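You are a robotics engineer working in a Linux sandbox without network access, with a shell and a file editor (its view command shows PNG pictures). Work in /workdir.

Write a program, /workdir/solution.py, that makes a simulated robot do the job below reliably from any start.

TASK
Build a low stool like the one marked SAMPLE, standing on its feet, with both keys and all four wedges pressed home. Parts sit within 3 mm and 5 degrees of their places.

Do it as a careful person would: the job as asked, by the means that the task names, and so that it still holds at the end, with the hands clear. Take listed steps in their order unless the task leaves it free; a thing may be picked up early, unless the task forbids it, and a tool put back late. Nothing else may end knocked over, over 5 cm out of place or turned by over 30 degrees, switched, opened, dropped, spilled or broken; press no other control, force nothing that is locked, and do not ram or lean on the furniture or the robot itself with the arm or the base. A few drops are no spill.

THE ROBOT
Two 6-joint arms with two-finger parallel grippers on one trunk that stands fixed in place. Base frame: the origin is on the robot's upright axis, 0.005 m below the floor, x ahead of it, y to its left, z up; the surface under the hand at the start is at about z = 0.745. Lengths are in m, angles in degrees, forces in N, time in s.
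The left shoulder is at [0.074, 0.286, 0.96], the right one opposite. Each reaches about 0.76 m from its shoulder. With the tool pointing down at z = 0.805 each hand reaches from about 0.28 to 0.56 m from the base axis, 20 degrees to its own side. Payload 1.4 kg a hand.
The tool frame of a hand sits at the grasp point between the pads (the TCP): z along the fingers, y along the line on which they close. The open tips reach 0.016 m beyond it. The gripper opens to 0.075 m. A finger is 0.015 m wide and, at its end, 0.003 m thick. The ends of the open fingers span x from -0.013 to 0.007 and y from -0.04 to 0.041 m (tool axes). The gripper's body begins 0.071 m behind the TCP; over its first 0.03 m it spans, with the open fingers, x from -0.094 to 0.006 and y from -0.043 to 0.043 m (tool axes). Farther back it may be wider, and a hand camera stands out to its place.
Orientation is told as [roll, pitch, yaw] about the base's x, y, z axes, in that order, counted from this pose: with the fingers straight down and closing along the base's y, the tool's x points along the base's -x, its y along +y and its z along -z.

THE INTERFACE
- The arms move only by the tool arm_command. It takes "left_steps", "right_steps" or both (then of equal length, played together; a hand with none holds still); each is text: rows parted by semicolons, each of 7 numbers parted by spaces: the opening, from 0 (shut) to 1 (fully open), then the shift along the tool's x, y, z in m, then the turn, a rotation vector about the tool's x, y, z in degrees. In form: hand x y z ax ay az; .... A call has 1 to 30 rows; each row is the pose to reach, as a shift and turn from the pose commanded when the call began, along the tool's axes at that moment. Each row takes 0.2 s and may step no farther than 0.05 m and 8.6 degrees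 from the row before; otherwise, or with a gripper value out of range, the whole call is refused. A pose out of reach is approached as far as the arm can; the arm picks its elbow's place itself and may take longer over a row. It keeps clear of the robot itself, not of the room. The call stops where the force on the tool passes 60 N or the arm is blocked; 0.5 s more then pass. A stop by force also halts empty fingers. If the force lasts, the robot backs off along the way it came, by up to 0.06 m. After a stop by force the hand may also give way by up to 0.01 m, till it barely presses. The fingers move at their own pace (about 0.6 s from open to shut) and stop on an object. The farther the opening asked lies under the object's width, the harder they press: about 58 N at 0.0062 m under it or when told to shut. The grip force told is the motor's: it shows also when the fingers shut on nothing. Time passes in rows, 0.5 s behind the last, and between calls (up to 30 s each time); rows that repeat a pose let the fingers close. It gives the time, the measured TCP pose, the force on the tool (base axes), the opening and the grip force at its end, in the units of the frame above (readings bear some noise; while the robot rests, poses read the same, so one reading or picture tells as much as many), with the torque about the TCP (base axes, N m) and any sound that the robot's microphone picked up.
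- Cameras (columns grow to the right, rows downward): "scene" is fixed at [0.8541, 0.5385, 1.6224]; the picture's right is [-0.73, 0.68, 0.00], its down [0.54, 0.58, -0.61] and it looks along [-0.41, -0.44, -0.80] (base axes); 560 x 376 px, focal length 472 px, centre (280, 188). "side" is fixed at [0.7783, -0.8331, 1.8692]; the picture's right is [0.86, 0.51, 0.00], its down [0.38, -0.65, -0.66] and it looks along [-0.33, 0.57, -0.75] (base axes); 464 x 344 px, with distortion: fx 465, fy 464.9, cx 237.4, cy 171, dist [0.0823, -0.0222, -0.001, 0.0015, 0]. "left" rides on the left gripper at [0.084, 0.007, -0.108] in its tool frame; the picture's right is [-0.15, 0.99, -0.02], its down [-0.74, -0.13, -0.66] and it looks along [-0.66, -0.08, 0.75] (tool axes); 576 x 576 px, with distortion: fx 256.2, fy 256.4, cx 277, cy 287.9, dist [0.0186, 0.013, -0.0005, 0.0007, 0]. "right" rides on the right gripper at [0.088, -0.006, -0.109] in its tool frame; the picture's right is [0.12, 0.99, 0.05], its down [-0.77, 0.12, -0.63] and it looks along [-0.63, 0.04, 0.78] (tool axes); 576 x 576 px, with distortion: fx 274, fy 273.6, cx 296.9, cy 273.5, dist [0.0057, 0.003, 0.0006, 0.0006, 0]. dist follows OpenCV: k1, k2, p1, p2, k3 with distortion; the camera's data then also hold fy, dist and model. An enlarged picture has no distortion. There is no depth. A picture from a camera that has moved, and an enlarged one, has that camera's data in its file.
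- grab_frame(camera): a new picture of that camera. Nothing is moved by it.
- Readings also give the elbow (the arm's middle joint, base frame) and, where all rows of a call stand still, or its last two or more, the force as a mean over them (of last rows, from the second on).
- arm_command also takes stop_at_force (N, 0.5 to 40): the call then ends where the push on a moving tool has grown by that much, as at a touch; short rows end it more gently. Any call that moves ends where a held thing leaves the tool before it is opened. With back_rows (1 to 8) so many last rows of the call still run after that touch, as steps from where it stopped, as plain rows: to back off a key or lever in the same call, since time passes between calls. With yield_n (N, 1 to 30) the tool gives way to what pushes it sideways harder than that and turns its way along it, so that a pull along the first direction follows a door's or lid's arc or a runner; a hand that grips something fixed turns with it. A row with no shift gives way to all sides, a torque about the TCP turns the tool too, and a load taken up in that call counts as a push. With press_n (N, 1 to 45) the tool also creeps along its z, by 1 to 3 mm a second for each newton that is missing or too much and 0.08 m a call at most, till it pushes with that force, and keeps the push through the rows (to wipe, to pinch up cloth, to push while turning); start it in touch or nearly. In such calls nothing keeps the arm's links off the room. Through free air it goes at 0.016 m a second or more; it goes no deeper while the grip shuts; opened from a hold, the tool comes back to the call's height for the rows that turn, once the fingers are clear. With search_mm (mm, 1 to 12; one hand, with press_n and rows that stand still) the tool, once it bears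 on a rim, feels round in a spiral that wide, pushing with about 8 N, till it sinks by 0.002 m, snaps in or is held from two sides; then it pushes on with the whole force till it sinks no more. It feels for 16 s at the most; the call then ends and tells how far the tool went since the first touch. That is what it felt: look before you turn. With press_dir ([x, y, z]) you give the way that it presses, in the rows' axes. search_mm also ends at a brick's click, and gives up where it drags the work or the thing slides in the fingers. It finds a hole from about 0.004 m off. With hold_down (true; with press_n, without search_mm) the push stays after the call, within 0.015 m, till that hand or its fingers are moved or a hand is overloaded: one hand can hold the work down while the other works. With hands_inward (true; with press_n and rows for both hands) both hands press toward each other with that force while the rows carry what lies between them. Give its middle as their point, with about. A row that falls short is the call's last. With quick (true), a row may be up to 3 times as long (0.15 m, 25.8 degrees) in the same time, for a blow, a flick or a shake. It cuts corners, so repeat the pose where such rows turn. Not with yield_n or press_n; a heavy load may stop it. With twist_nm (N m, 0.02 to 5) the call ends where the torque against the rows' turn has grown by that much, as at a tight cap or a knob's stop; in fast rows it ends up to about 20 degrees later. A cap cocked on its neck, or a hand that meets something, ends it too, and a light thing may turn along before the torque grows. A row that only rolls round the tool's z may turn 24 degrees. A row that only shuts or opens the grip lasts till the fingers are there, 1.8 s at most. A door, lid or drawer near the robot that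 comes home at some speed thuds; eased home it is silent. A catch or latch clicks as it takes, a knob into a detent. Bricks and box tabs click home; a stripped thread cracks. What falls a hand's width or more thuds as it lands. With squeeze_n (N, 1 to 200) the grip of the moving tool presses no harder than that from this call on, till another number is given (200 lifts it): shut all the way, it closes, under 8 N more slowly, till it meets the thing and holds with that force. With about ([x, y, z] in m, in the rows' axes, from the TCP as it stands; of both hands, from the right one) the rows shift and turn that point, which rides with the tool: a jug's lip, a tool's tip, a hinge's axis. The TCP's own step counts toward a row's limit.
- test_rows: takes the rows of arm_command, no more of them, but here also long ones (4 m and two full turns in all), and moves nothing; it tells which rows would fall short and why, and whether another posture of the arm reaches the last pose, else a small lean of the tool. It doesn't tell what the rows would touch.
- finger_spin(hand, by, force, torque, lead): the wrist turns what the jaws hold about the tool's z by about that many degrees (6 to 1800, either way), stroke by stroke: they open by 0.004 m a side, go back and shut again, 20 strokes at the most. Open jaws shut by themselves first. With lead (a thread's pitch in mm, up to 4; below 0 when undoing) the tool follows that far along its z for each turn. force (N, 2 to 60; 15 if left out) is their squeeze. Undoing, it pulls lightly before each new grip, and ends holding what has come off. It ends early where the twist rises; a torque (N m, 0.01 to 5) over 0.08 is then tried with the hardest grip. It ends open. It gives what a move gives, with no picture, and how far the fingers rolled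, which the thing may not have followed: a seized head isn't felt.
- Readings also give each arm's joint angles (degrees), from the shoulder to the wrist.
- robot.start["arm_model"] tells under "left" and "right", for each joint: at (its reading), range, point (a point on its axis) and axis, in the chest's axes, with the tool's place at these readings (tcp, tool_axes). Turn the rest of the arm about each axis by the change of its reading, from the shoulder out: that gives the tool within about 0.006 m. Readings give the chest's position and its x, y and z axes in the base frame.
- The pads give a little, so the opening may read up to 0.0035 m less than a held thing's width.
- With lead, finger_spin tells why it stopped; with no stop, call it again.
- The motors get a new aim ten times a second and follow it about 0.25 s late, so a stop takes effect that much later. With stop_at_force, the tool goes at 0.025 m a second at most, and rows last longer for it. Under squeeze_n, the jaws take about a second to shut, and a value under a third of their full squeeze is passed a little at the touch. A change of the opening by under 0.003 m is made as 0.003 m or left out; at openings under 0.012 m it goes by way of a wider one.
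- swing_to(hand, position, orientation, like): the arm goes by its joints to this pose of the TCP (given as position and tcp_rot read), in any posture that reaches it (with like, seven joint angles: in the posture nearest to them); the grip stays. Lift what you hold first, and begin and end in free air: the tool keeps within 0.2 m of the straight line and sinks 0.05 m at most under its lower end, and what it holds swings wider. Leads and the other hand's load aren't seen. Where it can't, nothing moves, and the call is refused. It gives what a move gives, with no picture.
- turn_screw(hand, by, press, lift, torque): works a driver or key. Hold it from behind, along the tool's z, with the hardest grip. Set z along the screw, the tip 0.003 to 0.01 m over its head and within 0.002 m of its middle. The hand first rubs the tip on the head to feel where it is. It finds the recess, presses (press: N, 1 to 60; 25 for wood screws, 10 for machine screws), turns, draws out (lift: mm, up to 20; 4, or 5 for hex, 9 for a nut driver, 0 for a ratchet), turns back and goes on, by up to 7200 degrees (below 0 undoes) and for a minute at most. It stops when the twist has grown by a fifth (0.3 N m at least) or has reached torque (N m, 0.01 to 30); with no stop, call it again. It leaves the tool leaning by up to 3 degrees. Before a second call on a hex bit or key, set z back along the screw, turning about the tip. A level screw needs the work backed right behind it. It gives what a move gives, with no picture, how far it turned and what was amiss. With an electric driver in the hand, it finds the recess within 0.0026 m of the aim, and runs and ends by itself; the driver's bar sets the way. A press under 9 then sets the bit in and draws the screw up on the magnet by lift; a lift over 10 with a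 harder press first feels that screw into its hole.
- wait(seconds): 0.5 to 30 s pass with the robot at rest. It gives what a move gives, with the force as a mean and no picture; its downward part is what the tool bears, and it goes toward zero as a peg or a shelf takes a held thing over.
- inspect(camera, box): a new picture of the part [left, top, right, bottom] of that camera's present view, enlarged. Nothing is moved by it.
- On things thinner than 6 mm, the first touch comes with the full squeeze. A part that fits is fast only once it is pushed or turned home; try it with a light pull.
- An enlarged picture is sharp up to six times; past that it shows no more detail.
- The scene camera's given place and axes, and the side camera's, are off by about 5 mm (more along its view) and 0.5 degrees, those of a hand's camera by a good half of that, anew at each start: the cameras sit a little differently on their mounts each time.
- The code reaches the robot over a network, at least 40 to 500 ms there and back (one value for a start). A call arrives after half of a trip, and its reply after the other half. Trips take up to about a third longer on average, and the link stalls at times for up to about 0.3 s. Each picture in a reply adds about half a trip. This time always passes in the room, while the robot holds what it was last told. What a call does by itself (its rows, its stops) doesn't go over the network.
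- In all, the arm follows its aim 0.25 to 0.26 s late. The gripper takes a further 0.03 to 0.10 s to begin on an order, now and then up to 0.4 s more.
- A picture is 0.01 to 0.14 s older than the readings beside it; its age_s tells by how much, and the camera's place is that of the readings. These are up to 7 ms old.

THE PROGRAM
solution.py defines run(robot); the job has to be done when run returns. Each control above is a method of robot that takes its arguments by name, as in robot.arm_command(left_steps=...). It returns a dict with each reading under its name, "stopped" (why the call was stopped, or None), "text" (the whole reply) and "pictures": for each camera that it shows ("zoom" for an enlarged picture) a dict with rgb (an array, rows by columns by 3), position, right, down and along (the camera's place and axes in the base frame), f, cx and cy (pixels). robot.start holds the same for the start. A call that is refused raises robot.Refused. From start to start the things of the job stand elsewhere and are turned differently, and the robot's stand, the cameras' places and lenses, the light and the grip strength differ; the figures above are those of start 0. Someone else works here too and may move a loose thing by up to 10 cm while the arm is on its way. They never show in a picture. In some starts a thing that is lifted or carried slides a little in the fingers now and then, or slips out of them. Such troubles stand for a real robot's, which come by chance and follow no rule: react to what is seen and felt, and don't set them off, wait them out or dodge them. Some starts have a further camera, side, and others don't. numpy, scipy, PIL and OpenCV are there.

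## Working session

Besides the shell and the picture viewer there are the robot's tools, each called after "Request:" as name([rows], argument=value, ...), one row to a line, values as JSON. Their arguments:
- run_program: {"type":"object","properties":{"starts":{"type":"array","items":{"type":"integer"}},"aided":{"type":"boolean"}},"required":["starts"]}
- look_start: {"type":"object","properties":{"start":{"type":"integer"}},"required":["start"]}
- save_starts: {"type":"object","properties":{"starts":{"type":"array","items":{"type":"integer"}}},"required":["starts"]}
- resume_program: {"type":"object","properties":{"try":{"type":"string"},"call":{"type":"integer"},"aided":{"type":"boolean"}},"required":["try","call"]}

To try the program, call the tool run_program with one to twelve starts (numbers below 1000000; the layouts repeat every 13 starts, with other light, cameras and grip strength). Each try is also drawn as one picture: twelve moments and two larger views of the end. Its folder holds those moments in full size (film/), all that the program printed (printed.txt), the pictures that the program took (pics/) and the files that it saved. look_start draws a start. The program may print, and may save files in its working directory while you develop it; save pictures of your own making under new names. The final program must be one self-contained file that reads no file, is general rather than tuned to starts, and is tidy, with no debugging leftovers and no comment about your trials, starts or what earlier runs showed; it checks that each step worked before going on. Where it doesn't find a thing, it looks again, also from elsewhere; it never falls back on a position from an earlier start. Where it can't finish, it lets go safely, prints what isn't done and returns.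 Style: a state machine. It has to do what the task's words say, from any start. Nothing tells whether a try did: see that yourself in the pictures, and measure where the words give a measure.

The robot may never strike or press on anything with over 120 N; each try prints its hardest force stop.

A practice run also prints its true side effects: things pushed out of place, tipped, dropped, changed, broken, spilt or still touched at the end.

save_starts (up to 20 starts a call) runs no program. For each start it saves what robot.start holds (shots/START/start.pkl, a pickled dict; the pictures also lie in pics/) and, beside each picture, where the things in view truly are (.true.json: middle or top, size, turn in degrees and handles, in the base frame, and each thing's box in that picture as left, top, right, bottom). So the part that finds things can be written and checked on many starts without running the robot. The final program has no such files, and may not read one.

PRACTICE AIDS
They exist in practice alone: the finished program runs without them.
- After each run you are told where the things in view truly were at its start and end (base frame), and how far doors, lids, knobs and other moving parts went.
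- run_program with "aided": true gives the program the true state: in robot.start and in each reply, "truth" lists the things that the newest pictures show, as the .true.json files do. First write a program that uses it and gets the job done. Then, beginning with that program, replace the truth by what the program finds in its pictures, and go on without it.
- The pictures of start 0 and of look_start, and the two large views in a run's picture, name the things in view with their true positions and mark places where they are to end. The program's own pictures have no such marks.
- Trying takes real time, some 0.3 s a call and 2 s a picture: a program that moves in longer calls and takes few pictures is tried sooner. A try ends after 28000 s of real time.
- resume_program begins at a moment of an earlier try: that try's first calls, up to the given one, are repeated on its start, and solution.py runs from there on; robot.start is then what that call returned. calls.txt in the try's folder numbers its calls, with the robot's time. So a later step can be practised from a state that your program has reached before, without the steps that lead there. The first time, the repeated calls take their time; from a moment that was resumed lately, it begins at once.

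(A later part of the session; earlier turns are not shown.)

```bash
cd /workdir && cat src/f_rig.py; cat mkd.sh; cat replay.py | head -60
```

```text
# ----------------------------------------------------------------------------
# The robot as a whole: looking, and moving without touching what it shouldn't
# ----------------------------------------------------------------------------


TOUCH = 10.0  # an upward force beyond what the joints' friction makes up
MOST_LEAD = 15.0  # degrees by which a command may lead a joint before the wrist gives out


class Setback(Exception):
    """A step didn't go as planned, perhaps because a thing has moved; the job takes stock and tries again."""

    def __init__(self, text, thing=None):
        super().__init__(text)
        self.thing = thing


class NoWay(Setback):
    """An arm can't get to a pose without touching something, and hasn't moved."""


def straight(arm, A, B, step):
    """Joint angles along the straight way from one tool pose to another, or None if it leaves the reach."""
    count = int(max(distance(A, B), angle_between(A, B) * 0.004) / step) + 1
    poses = np.array([blend(A, B, t) for t in np.arange(1, count + 1) / count])
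    return inverse(arm.hand, poses) if arm.leeway(poses).min() > -3 else None


def between(start, goal, step=0.015):
    """Evenly spaced joint angles from start to goal."""
    span = np.abs(goal - start) @ np.radians([0.55, 0.5, 0.4, 0.3, 0.25, 0.15])
    return np.linspace(start, goal, int(span / step) + 2)[1:]


def displaced(arm, q, shift):
    """Joint angles that shift the tool, leaning it outward if its reach calls for that."""
    frames = joint_frames(arm.hand, q)
    axis = np.cross(unit((frames[-1, :3, 3] - frames[0, :3, 3]) * (1, 1, 0)), Z)
    for tilt in (0, 15, 30, 45):
        moved = pose(frames[-1, :3, 3] + shift, rot(axis, tilt) @ frames[-1, :3, :3])
        if arm.leeway(moved) > 2:
            return inverse(arm.hand, moved)
    return q


class Rig:
    def __init__(self, robot):
        self.robot = robot
        self.scene = Scene(0.96, 0.03)
        self.bench = self.scene.add(Node("bench", None, pose((0, 0, 0.74))), (0.001, 0.001, 10), 0.001)
        self.arms = {hand: Arm(robot, self.scene, hand) for hand in HANDS}
        self.cameras = {hand: arm.camera for hand, arm in self.arms.items()}
        for name, data in robot.start["pictures"].items():
            if name not in HANDS:
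                self.cameras[name] = self.scene.add(Node(name, None, camera_pose(data)), (5, 5, 8), 0.5)
        self.fixed_cameras = [name for name in self.cameras if name not in HANDS]
        self.trunk = Solid(trunk_shape(), 1.0, np.eye(4))
        self.random = np.random.default_rng(1)
        self.heard = ""

    def free_arms(self):
        return [arm for arm in self.arms.values() if arm.load is None]

    # -- looking -------------------------------------------------------------

    def picture(self, name, point=None, span=0.1):
        """A view from a camera; with a point, enlarged to show a span around it."""
        if point is None:
            data = self.robot.grab_frame(camera=name)["pictures"][name]
        else:
            lens = self.robot.start["pictures"][name]
            size = np.array(lens["rgb"].shape[1::-1])
            x, y, depth = apply(inv(self.cameras[name].world()), point)
            depth = max(depth, 0.03)
            half = size / 2 * np.clip(span * lens["f"] / depth / size.min(), 1 / 6, 0.95)
            pixel = lens["cx"] + lens["f"] * x / depth, lens["cy"] + lens["f"] * y / depth
            middle = np.clip(pixel, half, size - half)
            corners = [int(v) for v in (*(middle - half), *(middle + half))]
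            data = self.robot.inspect(camera=name, box=corners)["pictures"]["zoom"]
        if name in self.arms:
            self.arms[name].sense_picture(data)
        return View(data, self.cameras[name])

    def sees(self, name, point, span):
        """Whether a camera has a view of what lies round a point, with no arm in the way."""
        view = View(self.robot.start["pictures"][name], self.cameras[name])
        around = point + span / 5 * np.vstack([np.eye(3), -np.eye(3)])
        local = apply(inv(view.camera.world()), around)
        pixels = view.project(local)
        unhidden = self.scene.cast(view, pixels)[0] > local[:, 2] - span / 2
        return np.sum(view.inside(pixels, 5) & (local[:, 2] > 0.03) & unhidden) >= 2

    def vantages(self, point, span, count):
        """Free hands with poses above all things, from which they see round a point in directions far apart."""
        things, around = self.things(), point + span / 5 * np.vstack([np.eye(3), -np.eye(3)[:2], np.zeros(3)])
        options, chosen = [], []

        def share_seen(eye, solids):
            depths = [shape.cast(apply(inv(T), eye) / size, (around - eye) @ T[:3, :3] / size)[0]
                      for shape, size, T in solids]
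            return np.mean(np.min(depths, axis=0) > 0.95)

        def merit(option):
            return option[0] + min([np.linalg.norm(option[3] - other[3]) for other in chosen] + [0.8])

        for arm in self.free_arms():
            draws = self.random.uniform((-0.3, -0.3, -180, -20), (0.3, 0.3, 180, 70), (1500, 4))
            tools = np.array([tool_pose((*point[:2] + (x, y), self.floor() + 0.22), *turn) for x, y, *turn in draws])
            for T in tools[arm.leeway(tools) > 8]:
                camera, q = T @ arm.camera.T, inverse(arm.hand, T)
                sight = point - camera[:3, 3]
                if unit(sight) @ camera[:3, 2] > 0.8 and self.room(arm, [q], FULL_OPENING, things)[0] > 0.015:
                    own = [body._replace(T=body.T[0]) for body, _ in arm.hand_bodies(T[None], FULL_OPENING)]
                    worth = share_seen(camera[:3, 3], things + own) - np.linalg.norm(sight)
                    options.append((worth, arm, T, unit(sight)))
        while options and len(chosen) < count:
            chosen.append(max(options, key=merit))
        return [(arm, T) for _, arm, T, _ in chosen]

    def fit(self, views, suspects=(), loosen=None):
        """Fit the scene to some views; a suspect is taken to have moved only if that clearly suits them better."""
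        scene = self.scene
        before, prior = scene.snapshot(), scene.cov.copy()
        held = {arm.load: arm.load.T for arm in self.arms.values() if arm.load in suspects}

        def shoved(node):
            scene.restore(before)
            scene.cov = prior.copy()
            loosen(node)

        def slid_down(node):
            scene.reset(node, node.parent, held[node], (1, 0.4, 1), (0.3, 1.2, 0.3), node.parent.T)
            scene.loosen(node, (0, 0, 4), 0, WORLD)
            return scene.seek(views, node)

        def swivelled(node):
            loosen(node)
            return scene.seek(views, node)

        report = scene.fit(views)
        for node, suppose in [*itertools.product(suspects, [shoved]), *itertools.product(held, [slid_down, swivelled])]:
            share, weight = report.get(node, (1, 0))
            if share < 0.93:
                after, cov = scene.snapshot(), scene.cov.copy()
                step = suppose(node)
                wider = scene.cov.copy()
                other = scene.fit(views, step)
                if DEBUG: DEBUG.moved(self,node,report,other,after,suppose.__name__)
                if other.get(node, (0, 0))[0] > share + 0.04 + 1.5 / weight:
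                    report, prior = other, wider
                else:
                    scene.restore(after)
                    scene.cov = cov
        for arm in self.arms.values():
            arm.locate(arm.q)
        return report

    # -- room ----------------------------------------------------------------

    def floor(self):
        return self.bench.T[2, 3]

    def ground(self, point):
        """The height of the first surface below a point."""
        hits = [shape.cast(apply(inv(T), point) / size, -T[None, 2, :3] / size) for shape, size, T in self.things()]
        return max(point[2] - min(drop[0] for drop, _ in hits), self.floor())

    def things(self, without=()):
        """The solids of all things that no hand carries, but for some."""
        away = set(without) | {arm.tool for arm in self.arms.values()}
        return [self.scene.solid(node) for node in self.scene.nodes
                if node.shape is not None and node.stuff != "robot" and away.isdisjoint(node.chain())]

    def carried(self, arm):
        """The solids that ride with a hand, in its tool's axes."""
        return [self.scene.solid(node, inv(arm.tool.T) @ node.world()) for node in self.scene.nodes
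                if node.tracked and arm.tool in node.chain()]

    def partner(self, arm):
        """The solids of the other arm and of what it carries."""
        other = self.arms["left" if arm.hand == "right" else "right"]
        loads = [Solid(shape, size, other.tool.T @ T) for shape, size, T in self.carried(other)]
        return other.solids(other.joints(), other.width) + loads

    def busy(self):
        """The solids of an arm that holds something while the other is free."""
        return self.partner(*self.free_arms()) if len(self.free_arms()) == 1 else []

    def room(self, arm, path, opening, obstacles, carried=(), limit=0.02):
        """The gap between an arm and the obstacles, the bench and the trunk at each of some joint angles."""
        result = np.full(len(path), limit)
        for body, extra in arm.bodies(path, opening, carried):
            others = obstacles if body.shape is arm.links[0].shape else obstacles + [self.trunk]
            gaps = np.minimum(clearances(body, others, limit + extra), heights(body) - self.floor())
            result = np.minimum(result, gaps - extra)
        return result

    def route(self, arm, goal):
        """Joint angles that lead an arm freely to a goal, or None."""
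        hand, start = arm.hand, arm.joints()
        obstacles, carried = self.things() + self.partner(arm), self.carried(arm)
        opening = arm.gripped if arm.load else max(arm.width, arm.grip * FULL_OPENING)
        ends = [forward(hand, q) for q in (start, goal)]
        at_ends = self.room(arm, [start, goal], opening, obstacles, carried, 0.03)
        if at_ends[1] < -0.003:
            return None

        def needed(T, margin):
            """Near its ends, a route needs no more room than there is at them."""
            return min(margin, *(gap - 0.002 + 0.15 * distance(T, end) for gap, end in zip(at_ends, ends))) - 1e-6

        def is_free(a, b, margin):
            path = between(a, b)
            for part in (path[2::5], path):
                need = [needed(forward(hand, q), margin) for q in part]
                if len(part) and np.any(self.room(arm, part, opening, obstacles, carried, margin) < need):
                    return False
            return True

        for margin in (0.025, 0.012):
            for level in min(T[2, 3] for T in ends) + np.array([0, 0.04, 0.08, 0.12, 0.17, 0.22, 0.28]):
                stops = [displaced(arm, q, (level - T[2, 3]) * Z)
                         for q, T in zip((start, goal), ends) if level > T[2, 3]]
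                legs = sorted(itertools.pairwise([start, *stops, goal]), key=lambda leg: -np.abs(leg[1] - leg[0]).sum())
                if all(is_free(a, b, margin) for a, b in legs):
                    return stops + [goal]
            shifts = self.random.normal((0, 0, 0.07), (0.06, 0.06, 0.05), (24, 3))
            exits = [[far for far in (displaced(arm, q, shift) for shift in shifts) if is_free(q, far, margin)] or [q]
                     for q in (start, goal)]
            for attempt in range(50):
                first, last = (self.random.choice(options) for options in exits)
                detour = self.random.normal((0, -20, 5, 0, 0, 0), (15, 15, 20, 20, 10, 30))
                middle = (first + last) / 2 + (attempt > 20) * detour
                if leeway(middle) > 8 and is_free(first, middle, margin) and is_free(middle, last, margin):
                    return [first, middle, last, goal]
        return None

    # -- moving --------------------------------------------------------------

    def sense(self, reply):
        self.heard += str(reply.get("heard", ""))
        for arm in self.arms.values():
            arm.sense(reply)

    def play(self, plans, hold=0):
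        """Send each arm's rows, then hold the last ones; a stop on the way is a setback."""
        count = max(map(len, plans.values())) + hold
        for first in range(0, count, 30):
            span = range(first, min(first + 30, count))
            parts = {arm: [rows[min(i, len(rows) - 1)] for i in span] for arm, rows in plans.items()}
            reply = self.robot.arm_command(**{arm.hand + "_steps": arm.text(rows) for arm, rows in parts.items()})
            self.sense(reply)
            for arm, rows in parts.items():
                arm.aim, arm.lean = (arm.q, 0 * arm.lean) if reply["stopped"] else rows[-1]
            if reply["stopped"]:
                raise Setback(reply["stopped"])

    def travel(self, arm, T):
        """Take a tool through free air to a pose."""
        goal, arm.way_out = inverse(arm.hand, T), None
        stops = self.route(arm, goal) if arm.leeway(T) > -1 else None
        if stops is None:
            raise NoWay("no free way for the %s arm" % arm.hand)
        self.play({arm: arm.rows([q for stop in stops for q in (stop, stop)])}, 2)
        arm.trim(0.8)

    def line(self, arm, poses, step, leads=()):
        """Rows that take a tool straight through some poses."""
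        legs = [straight(arm, A, B, step) for A, B in zip([arm.tool.T, *poses], poses)]
        if any(leg is None for leg in legs):
            raise Setback("a pose is beyond the %s arm's reach" % arm.hand)
        leads = itertools.pairwise([arm.lead, *(leads or np.zeros((len(legs), 6)))])
        leads = [np.linspace(*pair, len(leg) + 1)[1:] for pair, leg in zip(leads, legs)]
        return arm.rows(np.vstack(legs), np.vstack(leads))

    def glide(self, arm, *poses, step=0.012, leads=()):
        self.play({arm: self.line(arm, poses, step, leads)}, 2)

    def glide_both(self, goals, step):
        """Move both tools straight to their poses, each with a lead, arriving together."""
        plans = {arm: self.line(arm, [T], step, [lead]) for arm, (T, lead) in goals.items()}
        count = max(map(len, plans.values()))
        self.play({arm: [rows[i * len(rows) // count] for i in range(count)] for arm, rows in plans.items()}, 2)

    def settle(self, arm, T, tolerance, points=None, tries=4):
        """In free air, repeat a move till the tool, or what it brings to some points, is within a tolerance."""
        points = np.atleast_2d(T[:3, 3] if points is None else points)
        for attempt in range(tries):
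            if arm.force[2] > TOUCH:
                raise Setback("the %s hand bears on something" % arm.hand)
            arm.trim(1 / (attempt + 1.6))
            miss = np.linalg.norm(apply(arm.tool.T @ inv(T), points) - points, axis=1).max()
            if miss < tolerance and angle_between(arm.tool.T, T) < 0.8:
                return
            self.glide(arm, T)

    def sink(self, arm, point, level, limit, way=-Z):
        """Bear down in steps, to a height of the tool or up to a force; return the height asked for and the force."""
        start, idle = arm.tool.T, arm.force[2]
        asked, force, rise = start[2, 3], 0.0, 0.0
        for _ in range(40):
            left = arm.tool.T[2, 3] + force / FLEX - level
            if force > limit or left < 0.0005:
                break
            asked -= np.clip(0.3 * left, 0.001, 0.004)
            T, lead = arm.bearing(lifted(start, asked - start[2, 3]), (force + 0.7 * max(rise, 0)) * way, point)
            self.glide(arm, T, step=0.002, leads=[lead])
            rise = max(arm.force[2] - idle, 0.0) - force
            force += rise
            if DEBUG: print('      sink left %.1f force %s'%(1000*(arm.tool.T[2, 3]+force/FLEX-level),arm.force),'side',(arm.tool.T-start)[:2,3]*1000)
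        return asked, force

    def press(self, arm, point, forces=(15, 25, 33, 40, 46, 52)):
        """Push straight down with one force after the other till something has snapped home; tell whether it has."""
        start = arm.tool.T
        for force in forces:
            lead = arm.yielding(-force * Z, point)
            if "snap" in self.heard or arm.force[2] > max(forces) or np.abs(lead).max() > MOST_LEAD:
                break
            self.glide(arm, lifted(start, arm.tool.T[2, 3] - start[2, 3]), step=0.002, leads=[lead])
            if DEBUG: print('      press %d force %s'%(force,arm.force),'moved',(arm.tool.T-start)[:3,3]*1000,'lead',lead)
        return "snap" in self.heard

    def relax(self, *arms):
        """Take the load off some tools without moving them."""
        for rebound in (0.35, 0.0):
            aims = {arm: np.linspace(arm.aim, arm.q + rebound * (arm.q - arm.aim), 5)[1:] for arm in arms}
            self.play({arm: [(aim, 0 * arm.lean) for aim in aims[arm]] for arm in arms}, 2)
        for arm in arms:
            arm.lead = np.zeros(6)

    def set_grip(self, arm, opening, hold=3):
        arm.grip = min(1.0, opening / FULL_OPENING)
        self.play({arm: [(arm.aim, arm.lean)]}, hold)
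#!/bin/bash
# debug build; optional arg: state pickles (space separated) to resume from
cd /workdir; cat src/?_*.py exp/dbg.py exp/debug.py > solution.py
if [ -n "$1" ]; then echo "RESUME='$(realpath $1 | tr '\n' ' ')'" >> solution.py; fi
shift; for f in "$@"; do cat $f >> solution.py; done
python3 -m py_compile solution.py
"""replay.py RUN state_call look...: refit stored looks from a state"""
import sys,re,json,glob,numpy as np,time,off
from PIL import Image
def pics(run,call,count):
    out=[]
    calls=[int(l.split()[0]) for l in open('runs/%s/calls.txt'%run) if 'grab_frame' in l or 'inspect' in l]
    files=sorted((f for f in glob.glob('runs/%s/pics/*.json'%run) if '/000_' not in f),key=lambda f:int(f.split('/')[-1].split('_')[0]))
    for c in range(call-count+1,call+1):
        f=[files[calls.index(c)]]
        d=json.load(open(f[0])); d['rgb']=np.array(Image.open(f[0][:-4]+'png').convert('RGB')); out.append(d)
    return out
def views_of(g,run,look):
    job=g['job']; l=[l for l in open('runs/%s/log.txt'%run) if l.startswith('  look %d '%look)][0]
    m=re.match(r'  look \d+ \[(\d+)\] (\w+)',l); print(l.strip()[:200])
    vs=[]
    for c,d in zip(m[2],pics(run,int(m[1]),len(m[2]))):
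        name=dict(L='left',R='right',c='scene',s='side')[c]
        if name in job.rig.arms: job.rig.arms[name].sense_picture(d)
        vs.append(g['View'](d,job.rig.cameras[name]))
    return vs
if __name__=='__main__':
    run=sys.argv[1]; g=off.env('runs/%s/state_%03d.pkl'%(run,int(sys.argv[2]))); job=g['job']
    import os; os.makedirs('runs/x',exist_ok=True)
    for look in map(int,sys.argv[3:]):
        vs=views_of(g,run,look); arm=job.carrier(); T0=arm.load.T
        job.hands.unsettle(arm.load,0.4); g['DEBUG'].n=look
        t=time.time(); os.chdir('runs/x'); job.hands.compare(vs,[arm.load]); os.chdir('../..')
        D=g['inv'](T0)@arm.load.T; print('    change',D[:3,3]*1000,np.degrees(g['rotvec'](D)),'%.1fs'%(time.time()-t))
```

```bash
cd /workdir && sed -n 95,266p src/e_arm.py; cat off.py; cat first_states.txt; cat t86.py; cat t93.py
```

```text
def tool_pose(p, yaw=0.0, tilt=0.0):
    """Fingers down, turned by yaw, then leaning forward by tilt."""
    return pose(p, rot(Z, yaw) @ rot(Y, -tilt) @ DOWN)


class Arm:
    """One arm: where it truly is, learnt from its camera, and commands that allow for its friction."""

    def __init__(self, robot, scene, hand):
        self.scene, self.hand, self.side = scene, hand, 1 if hand == "left" else -1
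        self.shoulder = JOINT_PLACES[0] * (1, -self.side, 1)
        self.errors = scene.reserve(np.radians([0.5, 0.35, 0.4, 2.5, 1.7, 2.5]))
        self.wander = scene.reserve(np.radians(WANDER[0]))
        self.skew = scene.reserve(scene.spread((2, 2, 1.5), (0.15, 0.35, 0.15)))
        scene.values[[self.skew[4], self.errors[1]]] = np.radians([-0.9, 0.35])
        # The joints may be off by degrees, yet in mid-reach the fingertips are off by millimetres only.
        usual = tool_pose((0.42, 0.3 * self.side, 0.85))
        effect = jacobian(hand, joint_frames(hand, inverse(hand, usual)), usual[:3, 3])
        scene.tie(self.skew[:3], self.errors, -effect[:3])
        self.tool = scene.add(Node(hand + " tool", None, np.eye(4)))
        self.tool.unknowns = np.r_[self.errors, self.wander, self.skew]
        self.mount = inv(self.read_pose(robot.start)) @ camera_pose(robot.start["pictures"][hand])
        self.camera = scene.add(Node(hand, self.tool, self.mount), 3.0, 0.35)
        self.palm = scene.add(Node(hand + " palm", self.tool, np.eye(4), palm_shape(self.mount), "robot"))
        self.fingers = [scene.add(Node(hand + " finger", self.tool, np.eye(4), finger_shape(side), "robot"))
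                        for side in (1, -1)]
        self.links = [scene.add(Node(hand + " link", None, np.eye(4), shape, "robot")) for shape in link_shapes()]
        self.q = np.delete(np.array(robot.start[hand + "_joint angles"], float), 2)
        self.lean, self.lead = np.zeros(6), np.zeros(6)
        self.aim = self.q.copy()
        self.grip, self.width, self.force = 1.0, FULL_OPENING, np.zeros(3)
        self.load, self.gripped, self.fumbles = None, 0.0, 0
        self.source = self.way_out = None
        self.sense(robot.start)

    def read_pose(self, reply):
        turn = Rotation.from_euler("xyz", reply[self.hand + "_tcp_rot"], degrees=True).as_matrix()
        return pose(reply[self.hand + "_position"], turn @ DOWN)

    def sense(self, reply):
        self.width = reply[self.hand + "_width"]
        self.force = np.array(reply.get(self.hand + "_mean force", reply[self.hand + "_ft_force"]), float)
        q = inverse(self.hand, self.read_pose(reply))
        listed = np.delete(np.array(reply[self.hand + "_joint angles"], float), 2)
        self.locate(q if np.abs(q - listed).max() < 0.5 else listed)

    def sense_picture(self, data):
        """A hand's picture carries a newer reading of that hand."""
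        q = inverse(self.hand, camera_pose(data) @ inv(self.mount))
        if np.abs(q - self.q).max() < 3:
            self.locate(q)

    def locate(self, q):
        """Pose the arm's nodes from read joint angles; what has moved is known less well."""
        scene = self.scene
        keep = np.exp(-np.abs(q - self.q) / 3.0 - 0.02)
        scene.values = scene.values.copy()
        scene.values[self.wander] *= keep
        scene.cov[self.wander, :] *= keep[:, None]
        scene.cov[:, self.wander] *= keep
        scene.cov[self.wander, self.wander] += (1 - keep ** 2) * np.radians(WANDER[int(self.load is not None)]) ** 2
        self.q = q
        frames = joint_frames(self.hand, self.joints())
        T = self.tool.T = frames[-1]
        local = np.kron(np.eye(2), T[:3, :3].T) @ jacobian(self.hand, frames, T[:3, 3])
        nudged = self.skewing(joint_frames(self.hand, q), 1e-5 * np.eye(7, 6))
        self.tool.basis = np.hstack([local, local, local @ np.radians(nudged[:6] - nudged[6]).T / 1e-5])
        for link, frame in zip(self.links, frames[1:4]):
            link.T = frame
        gap = self.width if self.load is None else self.gripped
        for finger, side in zip(self.fingers, (1, -1)):
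            finger.T = pose((0, side * gap / 2, 0))

    def skewing(self, frames, nudges=0.0):
        """The angles by which the joints are off through the shift and turn of the whole workspace."""
        point, twist = frames[-1, :3, 3], np.eye(6)
        twist[:3, 3:] = np.cross(np.eye(3), point - self.shoulder).T
        effect = np.linalg.lstsq(jacobian(self.hand, frames, point), twist, rcond=None)[0]
        return bounded(np.degrees((self.scene.values[self.skew] + nudges) @ effect.T))

    def error(self, q):
        """True joint angles less read ones, at some read ones."""
        values, frames = self.scene.values, joint_frames(self.hand, q)
        steady = np.degrees(values[self.errors] + values[self.wander]) - BACKLASH * self.lean
        return steady + sag(self.hand, frames) + self.skewing(frames)

    def joints(self):
        return self.q + self.error(self.q)

    def reading(self, true):
        """What the motors would read at some true joint angles."""
        q = true
        for _ in range(12):
            miss = true - q - self.error(q)
            q = q + 0.85 * miss
            if np.abs(miss).max() < 0.01:
                break
        return q

    def leeway(self, T):
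        """Roughly how many degrees the motors stay within their limits at a tool pose or a stack of them."""
        shift, turn = 0.1 * self.scene.values[self.skew].reshape(2, 3)
        true = inverse(self.hand, T)
        nudged = inverse(self.hand, pose(self.shoulder + shift, turned(turn)) @ pose(-self.shoulder) @ T)
        read = true - bounded(10 * (nudged - true)) - np.degrees(self.scene.values[self.errors])
        return np.fmin(leeway(read), (true[..., 2] - 22) / 2)

    def strain(self, T, least=2.5):
        """A cost for tool poses that grows toward the arm's limits and is infinite within some degrees of them."""
        room = self.leeway(T)
        return np.where(room > least, 30 / np.maximum(room + 1, 1) ** 1.5, np.inf)

    def trim(self, gain=1.0):
        """At rest in free air: correct the reckoned command by the reading."""
        self.aim = self.aim + gain * (self.q + FRICTION * self.lean - self.aim)

    def levers(self, point):
        """The shift of a point of the tool per radian of each joint."""
        return jacobian(self.hand, joint_frames(self.hand, self.joints()), point)[:3]

    def yielding(self, force, point):
        """The angles by which the command must lead the joints for a point of the tool to push with a force."""
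        return np.degrees(self.levers(point).T @ force / STIFFNESS)

    def bearing(self, T, force, point):
        """The pose and lead with which a point of the tool yields to a force upward only, from a pose."""
        lead = self.yielding(force, point)
        return lifted(T, -self.levers(point)[2] @ np.radians(lead)), lead

    def hand_bodies(self, tools, opening):
        """The hand's solids at a stack of tool poses, each with the extra room that it should get."""
        for finger, side in zip(self.fingers, (1, -1)):
            yield Solid(finger.shape, 1.0, tools @ pose((0, side * opening / 2, 0))), 0.0
        yield Solid(self.palm.shape, 1.0, tools), 0.003

    def bodies(self, path, opening, carried=()):
        """The same for the whole arm and its load along a path of joint angles."""
        frames = np.array([joint_frames(self.hand, q) for q in path])
        yield from self.hand_bodies(frames[:, -1], opening)
        for shape, size, T in carried:
            yield Solid(shape, size, frames[:, -1] @ T), 0.0
        for index, link in enumerate(self.links):
            yield Solid(link.shape, 1.0, frames[:, index + 1]), 0.008

    def solids(self, q, opening):
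        return [Solid(shape, size, T[0]) for (shape, size, T), _ in self.bodies([q], opening)]

    def rows(self, path, leads=()):
        """Rows that take the true joints along a path, the command leading them by some angles."""
        last, at = self.aim, self.joints()
        rows = []
        for q, self.lead in itertools.zip_longest(path, leads, fillvalue=np.zeros(6)):
            self.lean = np.clip(self.lean + (q - at) / (0.25 * FRICTION), -1, 1)
            at = q
            aim = self.reading(q) + FRICTION * self.lean + self.lead
            aim = np.clip(aim, JOINT_LIMITS[:, 0] + 0.3, JOINT_LIMITS[:, 1] - 0.3)
            rows += [(step, self.lean) for step in self._steps(last, aim)]
            last = aim
        return rows

    def _steps(self, start, goal):
        """Joint angles from start to goal, close enough together for a row each."""
        for count in itertools.count(int(np.abs(goal - start).max() / 9.0) + 1):
            steps = np.linspace(start, goal, count + 1)
            tools = [forward(self.hand, q) for q in steps]
            if all(distance(A, B) < 0.045 and angle_between(A, B) < 7.8 for A, B in zip(tools, tools[1:])):
                return steps[1:]

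    def text(self, rows):
        origin = inv(forward(self.hand, self.aim))
        steps = [origin @ forward(self.hand, aim) for aim, _ in rows]
        return "; ".join(" ".join("%.6f" % v for v in (self.grip, *T[:3, 3], *np.degrees(rotvec(T)))) for T in steps)
"""offline helper: load the debug build and a state pickle"""
import os
os.environ['OMP_NUM_THREADS']=os.environ['OPENBLAS_NUM_THREADS']='1'
import sys,runpy,types
def env(path=None):
    src=''.join(open(f).read() for f in sorted(__import__('glob').glob('/workdir/src/?_*.py'))+['/workdir/exp/dbg.py','/workdir/exp/debug.py'])
    g={'__name__':'<run_path>'}; exec(compile(src,'solution.py','exec'),g); g['print']=print
    if path:
        class R: start={}; Refused=Exception
        spy=g['Spy'](R()); g['job'],g['state']=g['load'](path,spy)
    return g
0 runs/059_start52/state_028.pkl
1 runs/059_start40/state_028.pkl
2 runs/059_start54/state_028.pkl
3 runs/059_start55/state_028.pkl
4 runs/059_start56/state_028.pkl
5 runs/059_start44/state_028.pkl
6 runs/059_start58/state_028.pkl
7 runs/047_start33/state_028.pkl
8 runs/046_start8/state_028.pkl
9 runs/047_start35/state_028.pkl
10 runs/047_start36/state_028.pkl
11 runs/047_start37/state_028.pkl
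12 runs/059_start51/state_028.pkl
"""site + key poke for each layout"""
import off,sys,time,numpy as np
for line in open('first_states.txt').read().split('\n')[int(sys.argv[1]):13:2]:
    n,path=line.split()
    import glob
    for path in sorted(glob.glob(path.replace('028','*'))):
        g=off.env(path)
        if g['job'].planner: break
    globals().update({k:v for k,v in g.items() if not k.startswith('__')})
    g['print']=lambda *a,**k:None
    pl=job.planner; sc=job.scene; rig=job.rig; old=pl.site.copy()
    first=off.env(line.split()[1])['job']
    for a,b in zip(job.parts,first.parts):
        if a.kind in LOOSE: a.parent,a.T=rig.bench,b.T
    for s in job.slots: s.part=None
    t=time.time(); site=pl.choose_site()
    if site is None: print(n,'NO SITE'); continue
    out=[]
    for slot in job.slots[KEYS]:
        head=apply(site@slot.home(sc.scale),SHAPES['key'].high*Z*sc.scale)
        way=np.array([pose(head+h*Z,site[:3,:3]) for h in (0.043,0.023,0)])
        p=pl.approach(make_pokes('key'),way,pl.built(slot,site)+rig.things(job.parts))
        out.append('%s close %s tilt %d leeway %.0f'%(p.arm.hand,'xyz'[np.abs(p.grasp[:3,1]).argmax()],round(math.degrees(math.asin(-p.grasp[2,0]))),p.arm.leeway(way@p.grasp).min()))
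    print(n,'site',(site[:2,3]*1000).round(),round(yaw_of(site)),'old',(old[:2,3]*1000).round(),round(yaw_of(old)),out,'%.0fs'%(time.time()-t),flush=True)
"""layouts in the bench frame"""
import off,sys,time,glob,pickle,numpy as np,cv2
L=[]; tiles=[]
for line in open('first_states.txt').read().split('\n')[:13]:
    n,path=line.split()
    g=off.env(path); globals().update({k:v for k,v in g.items() if not k.startswith('__')})
    f=job.finder; F=f.key_rack.T
    items=[(p.kind,inv(F)@p.T) for p in job.parts if p.kind in LOOSE]+[('sample',inv(F)@f.sample.T),('end rack',inv(F)@f.end_rack.T)]
    L.append((F,job.scene.scale,items))
    R=inv(F)
    print(n,'robot in rack frame',(R[:2,3]*1000).round(),'yaw %.0f'%yaw_of(R),'s %.3f'%job.scene.scale,' '.join('%s(%.0f,%.0f,%.0f)'%(k[:2],*(T[:2,3]*1000),yaw_of(T)%180) for k,T in items))
    im=np.full((330,440,3),255,np.uint8)
    def px(P): return np.int32(np.c_[(P[:,0]+1.05)*333,330-(P[:,1]+0.2)*333])
    for k,T in items+[('key rack',np.eye(4))]:
        cv2.fillConvexPoly(im,cv2.convexHull(px(apply(T,SHAPES[k].corners*job.scene.scale))),dict(board=(0,150,255),foot=(0,0,200),stretcher=(0,150,0)).get(k,(120,120,120)))
    for s in (1,-1): cv2.circle(im,tuple(px(apply(R,np.array([[0.06,0.3*s,0]])))[0].tolist()),int(0.6*333),(255,0,0))
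    cv2.putText(im,n,(5,20),0,0.7,(0,0,0),2); cv2.rectangle(im,(0,0),(439,329),(0,0,0)); tiles.append(im)
pickle.dump(L,open('layouts.pkl','wb'))
tiles+=[0*tiles[0]]*3
cv2.imwrite('m.png',np.vstack([np.hstack(tiles[i:i+4]) for i in range(0,16,4)]))
```

```bash
cd /workdir && cat exp/debug.py exp/dbg.py | cut -c1-220; sed -n 1,80p src/g_find.py; sed -n 60,116p src/c_parts.py
```

```text
import pickle,time,copy
np.set_printoptions(precision=1,suppress=True,linewidth=190)
KIND={'stool foot':'foot','stool end':'end','stool stretcher':'stretcher','seat board':'board','tusk key':'key','tenon wedge':'wedge'}
import builtins
_log=[]
def print(*a,**k):
    if not _log: _log.append(open('log.txt','w',buffering=1))
    builtins.print(*a,**k,file=_log[0])
    if LOUD or (a and isinstance(a[0],str) and a[0].startswith(SAY)): builtins.print(*a,**k)
LOUD=False; SAY=('!!','Not done','Done')
class Spy:
    def __init__(s,robot): s._r=robot; s.start=robot.start; s.Refused=robot.Refused; s.truth=robot.start.get('truth'); s.n=0; s.t=0
    def __getattr__(s,k):
        if k.startswith('__'): raise AttributeError(k)
        def f(**kw):
            r=getattr(s._r,k)(**kw); s.n+=1
            if r.get('truth'): s.truth=r['truth']
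            if 'left_position' in r:
                with open('readings.txt','a') as f: f.write('%d %s rows %s '%(s.n,k,[(h[0],kw[h+'_steps'].count(';')+1) for h in HANDS if h+'_steps' in kw])+' '.join('%s p%s F%s w%.1f g%.0f'%(h[0],np.array(r[h+'_position
            if 'heard' in r['text'] and 'heard' not in r: print('KEYS',list(r))
            for l in r['text'].split('\n'):
                if not l.startswith(('time','left_','right_','chest','left joints','right joints','truth')) and 'left_position' in r and l.strip(): print('   >> [%d]'%s.n,l[:200])
            return r
        return f
class Debug:
    n=0; t0=time.time()
    def __gt__(s,o): return False
    def looked(s,hands,views,report,subjects):
        sc=hands.scene; robot=hands.rig.robot; out=[]
        for n in subjects:
            t='%s %.2f/%d'%(n.kind,*report.get(n,(0,0)))
            if robot.truth and n.shape:
                c=apply(n.world(),n.shape.middle*sc.scale); ts=[x for x in robot.truth if KIND.get(x['name'])==n.kind]
                if ts:
                    x=min(ts,key=lambda x:np.linalg.norm(x['centre']-c)); t+=' e%s z%s t%s'%((c-x['centre'])*1000,np.round(1000*(x['foot_top_z'][0]-s.z0),1),x.get('tilt'))
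            out.append(t)
        print('  look %d [%d] %s'%(s.n,robot.n,''.join(v.camera.kind[:2].replace('le','L').replace('ri','R').replace('sc','c').replace('si','s') for v in views)),' | '.join(out),s.inno,'  low:',rep({n:v for n,v in report
        show([np.pad(o,((0,576-o.shape[0]),(0,576-o.shape[1]),(0,0))) for o in (overlay(sc,v,1)[:576,:576] for v in views)],'look%03d.jpg'%s.n,min(3,len(views))); s.n+=1
    def moved(s,rig,node,a,b,after,how):
        sa,w=a[node]; sb=b.get(node,(0,0))[0]
        if sb>sa+0.04+1.5/w:
            D=inv(after[0][rig.scene.nodes.index(node)])@node.T
            print('   MOVED',node.kind,'in',node.parent.kind,'%.2f->%.2f/%d'%(sa,sb,w),D[:3,3]*1000,np.degrees(rotvec(D)),how)
    def plan(s,part,p):
        print(' PLAN',part.kind,p.arm.hand,'at',apply(p.grasp,PAD)*1000,'close','xyz'[np.abs(p.grasp[:3,1]).argmax()],'tilt',round(math.degrees(math.asin(np.clip(-p.grasp[2,0],-1,1)))),'to',p.way[-1][:3,3]*1000,round(yaw
    def setback(s,job,e):
        import traceback
        if not isinstance(e,Setback): raise e
        print('!! [%d]'%job.rig.robot.n,str(e)[:90],[f.name for f in traceback.extract_tb(e.__traceback__)][1:4],[a.load.kind for a in job.rig.arms.values() if a.load])
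    def final(s,job):
        for sl in job.slots: print('   final',sl.kind,job.offset(sl.part,job.home(sl))*1000,np.degrees(rotvec(inv(job.home(sl))@sl.part.world())),sl.pushes,sl.driven)
    def state(s,job,state):
        robot=job.rig.robot
        print('STATE',state.__name__,'call',robot.n,'real %.0f cpu %.0f'%(time.time()-s.t0,time.process_time()),'scale %.3f floor %.1f'%(job.scene.scale,job.rig.floor()*1000))
        if state.__name__ in ('next_step','recover','search'): dump(job,state.__name__,'state_%03d.pkl'%robot.n)
def dump(job,name,path):
    class P(pickle.Pickler):
        def persistent_id(s,o):
            if isinstance(o,Spy): return ('robot',)
            for k,v in SHAPES.items():
                if o is v: return ('shape',k)
            if isinstance(o,type) and globals().get(o.__name__) is o and o.__module__==Job.__module__: return ('class',o.__name__)
        def reducer_override(s,o):
            if type(o).__module__==Job.__module__ and not isinstance(o,type):
                if isinstance(o,tuple): return type(o),tuple(o)
                return object.__new__,(type(o),),o.__dict__
            return NotImplemented
    r=job.rig.robot
    start={k:v for k,v in r.start.items()}
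    with open(path,'wb') as f: P(f).dump((job,name,r.n,Debug.n if 0 else DEBUG.n,DEBUG.z0,start))
def load(path,robot):
    class U(pickle.Unpickler):
        def persistent_load(s,p): return robot if p[0]=='robot' else SHAPES[p[1]] if p[0]=='shape' else globals()[p[1]]
    job,name,robot.n,DEBUG.n,DEBUG.z0,robot.start=U(open(path,'rb')).load()
    for n in job.scene.nodes:
        if 'slot' in n.__dict__: n.unknowns=n.__dict__.pop('slot')
    job.__dict__.setdefault('refound',set()); job.__dict__.setdefault('searched',[])
    for sl in job.slots:
        sl.__dict__.setdefault('limit',0.0)
    for p in job.parts:
        if p.parent is job.rig.bench and tilt_of(p.T)>45: p.T=plainest(p.kind,job.scene.scale,p.T)
    return job,getattr(job,name)
DEBUG=Debug()
_fit=Rig.fit
def fit(self,views,*a,**k):
    sc=self.scene; v0=sc.values.copy(); P=sc.cov.copy(); cams={n:self.cameras[n].world() for n in HANDS}
    r=_fit(self,views,*a,**k); DEBUG.inno=''
    for n,arm in self.arms.items():
        if any(v.camera is arm.camera for v in views):
            H=np.zeros((6,len(P))); H[:,arm.tool.unknowns]=arm.tool.basis
            d=H@(sc.values-v0); DEBUG.inno+=' %s:chi%.0f/%.1fmm'%(n[0],d@np.linalg.solve(H@P@H.T,d),1000*np.linalg.norm(d[:3]))
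    return r
Rig.fit=fit
RESUME=None
_run=run
def run(robot):
    robot=Spy(robot); DEBUG.z0=robot.truth[0]['foot_top_z'][0] if robot.truth else 0.74
    if robot.truth and not RESUME: DEBUG.z0=[t for t in robot.truth if t['name']=='seat board'][0]['foot_top_z'][0]; print('true floor',DEBUG.z0,'scale',[t for t in robot.truth if t['name']=='seat board'][0]['size'][0]/.
    try:
        if RESUME:
            now=dict(robot.start)
            def miss(p):
                job,_=load(p,robot); return sum(np.abs(a.q-np.delete(np.array(now[h+'_joint angles']),2)).sum() for h,a in job.rig.arms.items())
            job,state=load(min(RESUME.split(),key=miss),robot); job.run(state)
        else: _run(robot)
    except Exception as e:
        import traceback; print(traceback.format_exc())
        print('!! CRASH [%d]'%robot.n,repr(e),[f.name for f in traceback.extract_tb(e.__traceback__)][2:])
def overlay(scene,view,k=1.5):
    im=cv2.resize(view.rgb,None,fx=k,fy=k,interpolation=cv2.INTER_CUBIC)
    im=(255*(im/255.)**0.8).astype(np.uint8)
    m=scene.marks(view,3.0)
    if len(m):
        o,s=scene.match(view,m,3.0)
        for p,a,b in zip(m.pixel,o,s):
            c=(0,255,0) if abs(a)<1.0 and b>0.2 else (0,120,255) if b<=0.2 else (255,0,255)
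            x,y=np.round((p+0.5)*k-0.5).astype(int); im[y,x]=c; im[y,min(x+1,im.shape[1]-1)]=c
    return im
def show(ims,out='m.png',cols=2):
    from PIL import Image
    w=max(i.shape[1] for i in ims);rows=[ims[i:i+cols] for i in range(0,len(ims),cols)]
    W=np.zeros((sum(max(i.shape[0] for i in r) for r in rows),w*min(cols,len(ims)),3),np.uint8);y=0
    for r in rows:
        for j,i in enumerate(r): W[y:y+i.shape[0],j*w:j*w+i.shape[1]]=i
        y+=max(i.shape[0] for i in r)
    Image.fromarray(W).save(out)
def rep(r): return ' '.join('%s:%.2f/%d'%(n.kind,a,b) for n,(a,b) in r.items())


# ----------------------------------------------------------------------------
# Finding things
# ----------------------------------------------------------------------------

# Where the racks hold their parts, in millimetres from the rack's middle on the bench.
RACKED = {"end rack": [("end", (x, 0, 22)) for x in (-40, 40)],
          "key rack": [("key", (x, 27.5, 4)) for x in (-25, 35)]
          + [("wedge", (x, -27.5, 8)) for x in (-72, -24, 24, 72)]}
KEY_RACK_PLACE = (15.5, -164, 0)
LOOSE = ("board", "board", "stretcher", "foot", "foot")
WORK_AREA = np.array([(0.15, -0.8), (1.15, 0.9)])
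# How far first poses may be off, in millimetres and degrees.
ON_BENCH = (8, 8, 0.01), (0.01, 0.01, 4)
FLAT = (3, 3, 0.01), (0.01, 0.01, 4)
ASKEW = 3, 6

Outline = collections.namedtuple("Outline", "T inner ring")


def scattered(points, count):
    """Some of the points, as far apart as they come."""
    chosen, gaps = [0], np.full(len(points), np.inf)
    while len(chosen) < min(count, len(points)):
        gaps = np.minimum(gaps, np.linalg.norm(points - points[chosen[-1]], axis=1))
        chosen.append(int(gaps.argmax()))
    return points[chosen]


def inner_points(shape, count):
    points = np.random.default_rng(0).uniform(shape.low, shape.high, (6000, 3))
    return scattered(points[shape.gap(points) < -min(0.003, shape.radius / 40)], count)


def make_outline(shape, scale, rest):
    """How a shape rests over the origin, with points within it and pairs of points of which one is seen beside it."""
    T, (width, length, height) = lying_pose(shape, scale, rest), np.ptp(shape.corners @ rest.T, axis=0) * scale
    x, y = width / 2 + 0.008, length / 2 + 0.008
    sides = itertools.pairwise([(x, y), (-x, y), (-x, -y), (x, -y), (x, y)])
    ring = scattered(np.vstack([np.linspace(a, b, 40) for a, b in sides]), 32)
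    return Outline(T, apply(T, inner_points(shape, 60) * scale),
                   np.array([np.column_stack([ring, np.full(len(ring), z)]) for z in (0, height)]))


class Finder:
    """Finds things by their outline in wood colour, then tests each find by its edges."""

    def __init__(self, rig):
        self.rig, self.scene = rig, rig.scene
        self.sample = self._add("sample", rig.bench)
        self.end_rack, self.key_rack = (self._add(kind, rig.bench) for kind in RACKED)
        self.parts = [self._add(kind, rig.bench) for kind in LOOSE]
        for rack in (self.end_rack, self.key_rack):
            self.parts += [self._add(kind, rack, place) for kind, place in RACKED[rack.kind]]

    def _add(self, kind, parent, place=(0, 0, 0)):
        T = pose(np.array(place) * self.scene.scale / 1000)
        return self.scene.add(Node(kind, parent, T, None, "rack" if kind in RACKED else "wood"), (1.5, 1.5, 0.5), 1)

    def show(self, root, present):
        for node in self.scene.family(root):
            node.shape = SHAPES[node.kind] if present else None

    def missing(self):
        """The things whose place isn't known; what sits in one of them is sought together with it."""
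        unknown = [node for node in (self.sample, self.end_rack, self.key_rack, *self.parts) if node.shape is None]
        return [node for node in unknown if node.parent not in unknown]

    def guesses(self, node, view, timber, fallen):
        """First poses for a thing that stands on the bench, or may have fallen over there, as (score, pose)."""
        scale = self.scene.scale
        if node is self.key_rack:
            beside = pose(np.array(KEY_RACK_PLACE) * scale / 1000)
            return [(1.0, self.end_rack.T @ flip @ beside) for flip in (np.eye(4), HALF_TURN) if self.end_rack.shape]
        shape = SHAPES["racked ends" if node is self.end_rack else node.kind]
        rests = [np.eye(3)]
        if fallen:
            rests += [rot(Z, yaw) @ rest for rest in RESTS[node.kind][1:] for yaw in (0, 180)]
        return [guess for rest in rests for guess in self.sweep(view, timber, make_outline(shape, scale, rest))]
    corners, rest = SHAPES[kind].corners * scale, resting(kind, T)
    R, pivot = rot(Z, yaw_of(T[:3, :3] @ rest.T)) @ rest, corners[(corners @ T[2, :3]).argmin()]
    return pose((*(apply(T, pivot) - R @ pivot)[:2], -(corners @ R[2]).min()), R)


def lying_pose(shape, scale, rest):
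    """The pose of a shape that rests in some way on the plane z = 0, its middle over the origin."""
    corners = shape.corners @ rest.T * scale
    low, high = corners.min(0), corners.max(0)
    return pose(-np.r_[(low + high)[:2] / 2, low[2]], rest)


def half_turn(kind, scale, axis):
    """Half a turn of a part about its middle."""
    middle = SHAPES[kind].middle * scale
    return pose(middle, rot(axis, 180)) @ pose(-middle)


def plainest(kind, scale, T):
    """Of the poses in which a part looks the same, the one nearest to a listed rest."""
    twins = [T] + [T @ half_turn(kind, scale, axis) for axis in ((X, Y, Z) if kind in ("board", "stretcher") else (Z,))]
    return max(twins, key=lambda twin: max(R[2] @ twin[2, :3] for R in RESTS[kind]))


def drum(x, radius, z0, z1):
    ring = np.radians(np.arange(22.5, 360, 45))
    return np.array([(x + radius * math.cos(a), radius * math.sin(a), z) for a in ring for z in (z0, z1)])


def finger_shape(side):
    """One finger in tool axes, with its pad at y = 0."""
    levels = [(-4, 0, 2.2, 16), (-25, 0, 6.5, -9), (-44, 0.7, 14, -27), (-64, 1.3, 19.5, -40),
              (-95, 2, 25, -52), (-95, 2, 25, -70)]
    rings = [(back, 7, side * inner, side * outer, z) for back, inner, outer, z in levels]
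    return Shape([loft(a, b) for a, b in zip(rings, rings[1:])], 0.005, creases=False)


def palm_shape(mount):
    """The gripper's body with its camera on a stalk, in tool axes."""
    lens = apply(pose(mount[:3, 3] * 1000, mount[:3, :3]), box(-11, 11, -11, 11, -21, 4))
    _, y, z = lens.mean(0)
    stalk = box(-16, lens[:, 0].mean() - 8, min(y, 0) - 5, max(y, 0) + 5, z - 7, z + 3)
    return Shape([box(-95, 7, -43, 43, -88, -61), box(-94, -70, -18, 18, -107, -88), drum(-44, 32, -198, -88),
                  lens, stalk], 0.01, creases=False)


def link_shapes():
    """Upper arm, forearm and wrist, each in the frame of the joint that drives it."""
    return [Shape(pieces, 0.02, creases=False) for pieces in (
        [box(-40, 40, -45, 45, -40, 300)],
        [box(-92, 36, -42, 42, -38, 70), box(-92, -28, -36, 36, 70, 278)],
        [box(-34, 34, -36, 36, -32, 45), box(-98, -30, -32, 32, 20, 110)])]


def trunk_shape():
    return Shape([box(-110, 160, -450, 450, 815, 900), box(-80, 80, -80, 80, 0, 815), box(-90, 20, -50, 50, 900, 1500)]
                 + mirrored([box(10, 110, 250, 350, 900, 1000)], Y), 0.03, creases=False)
```

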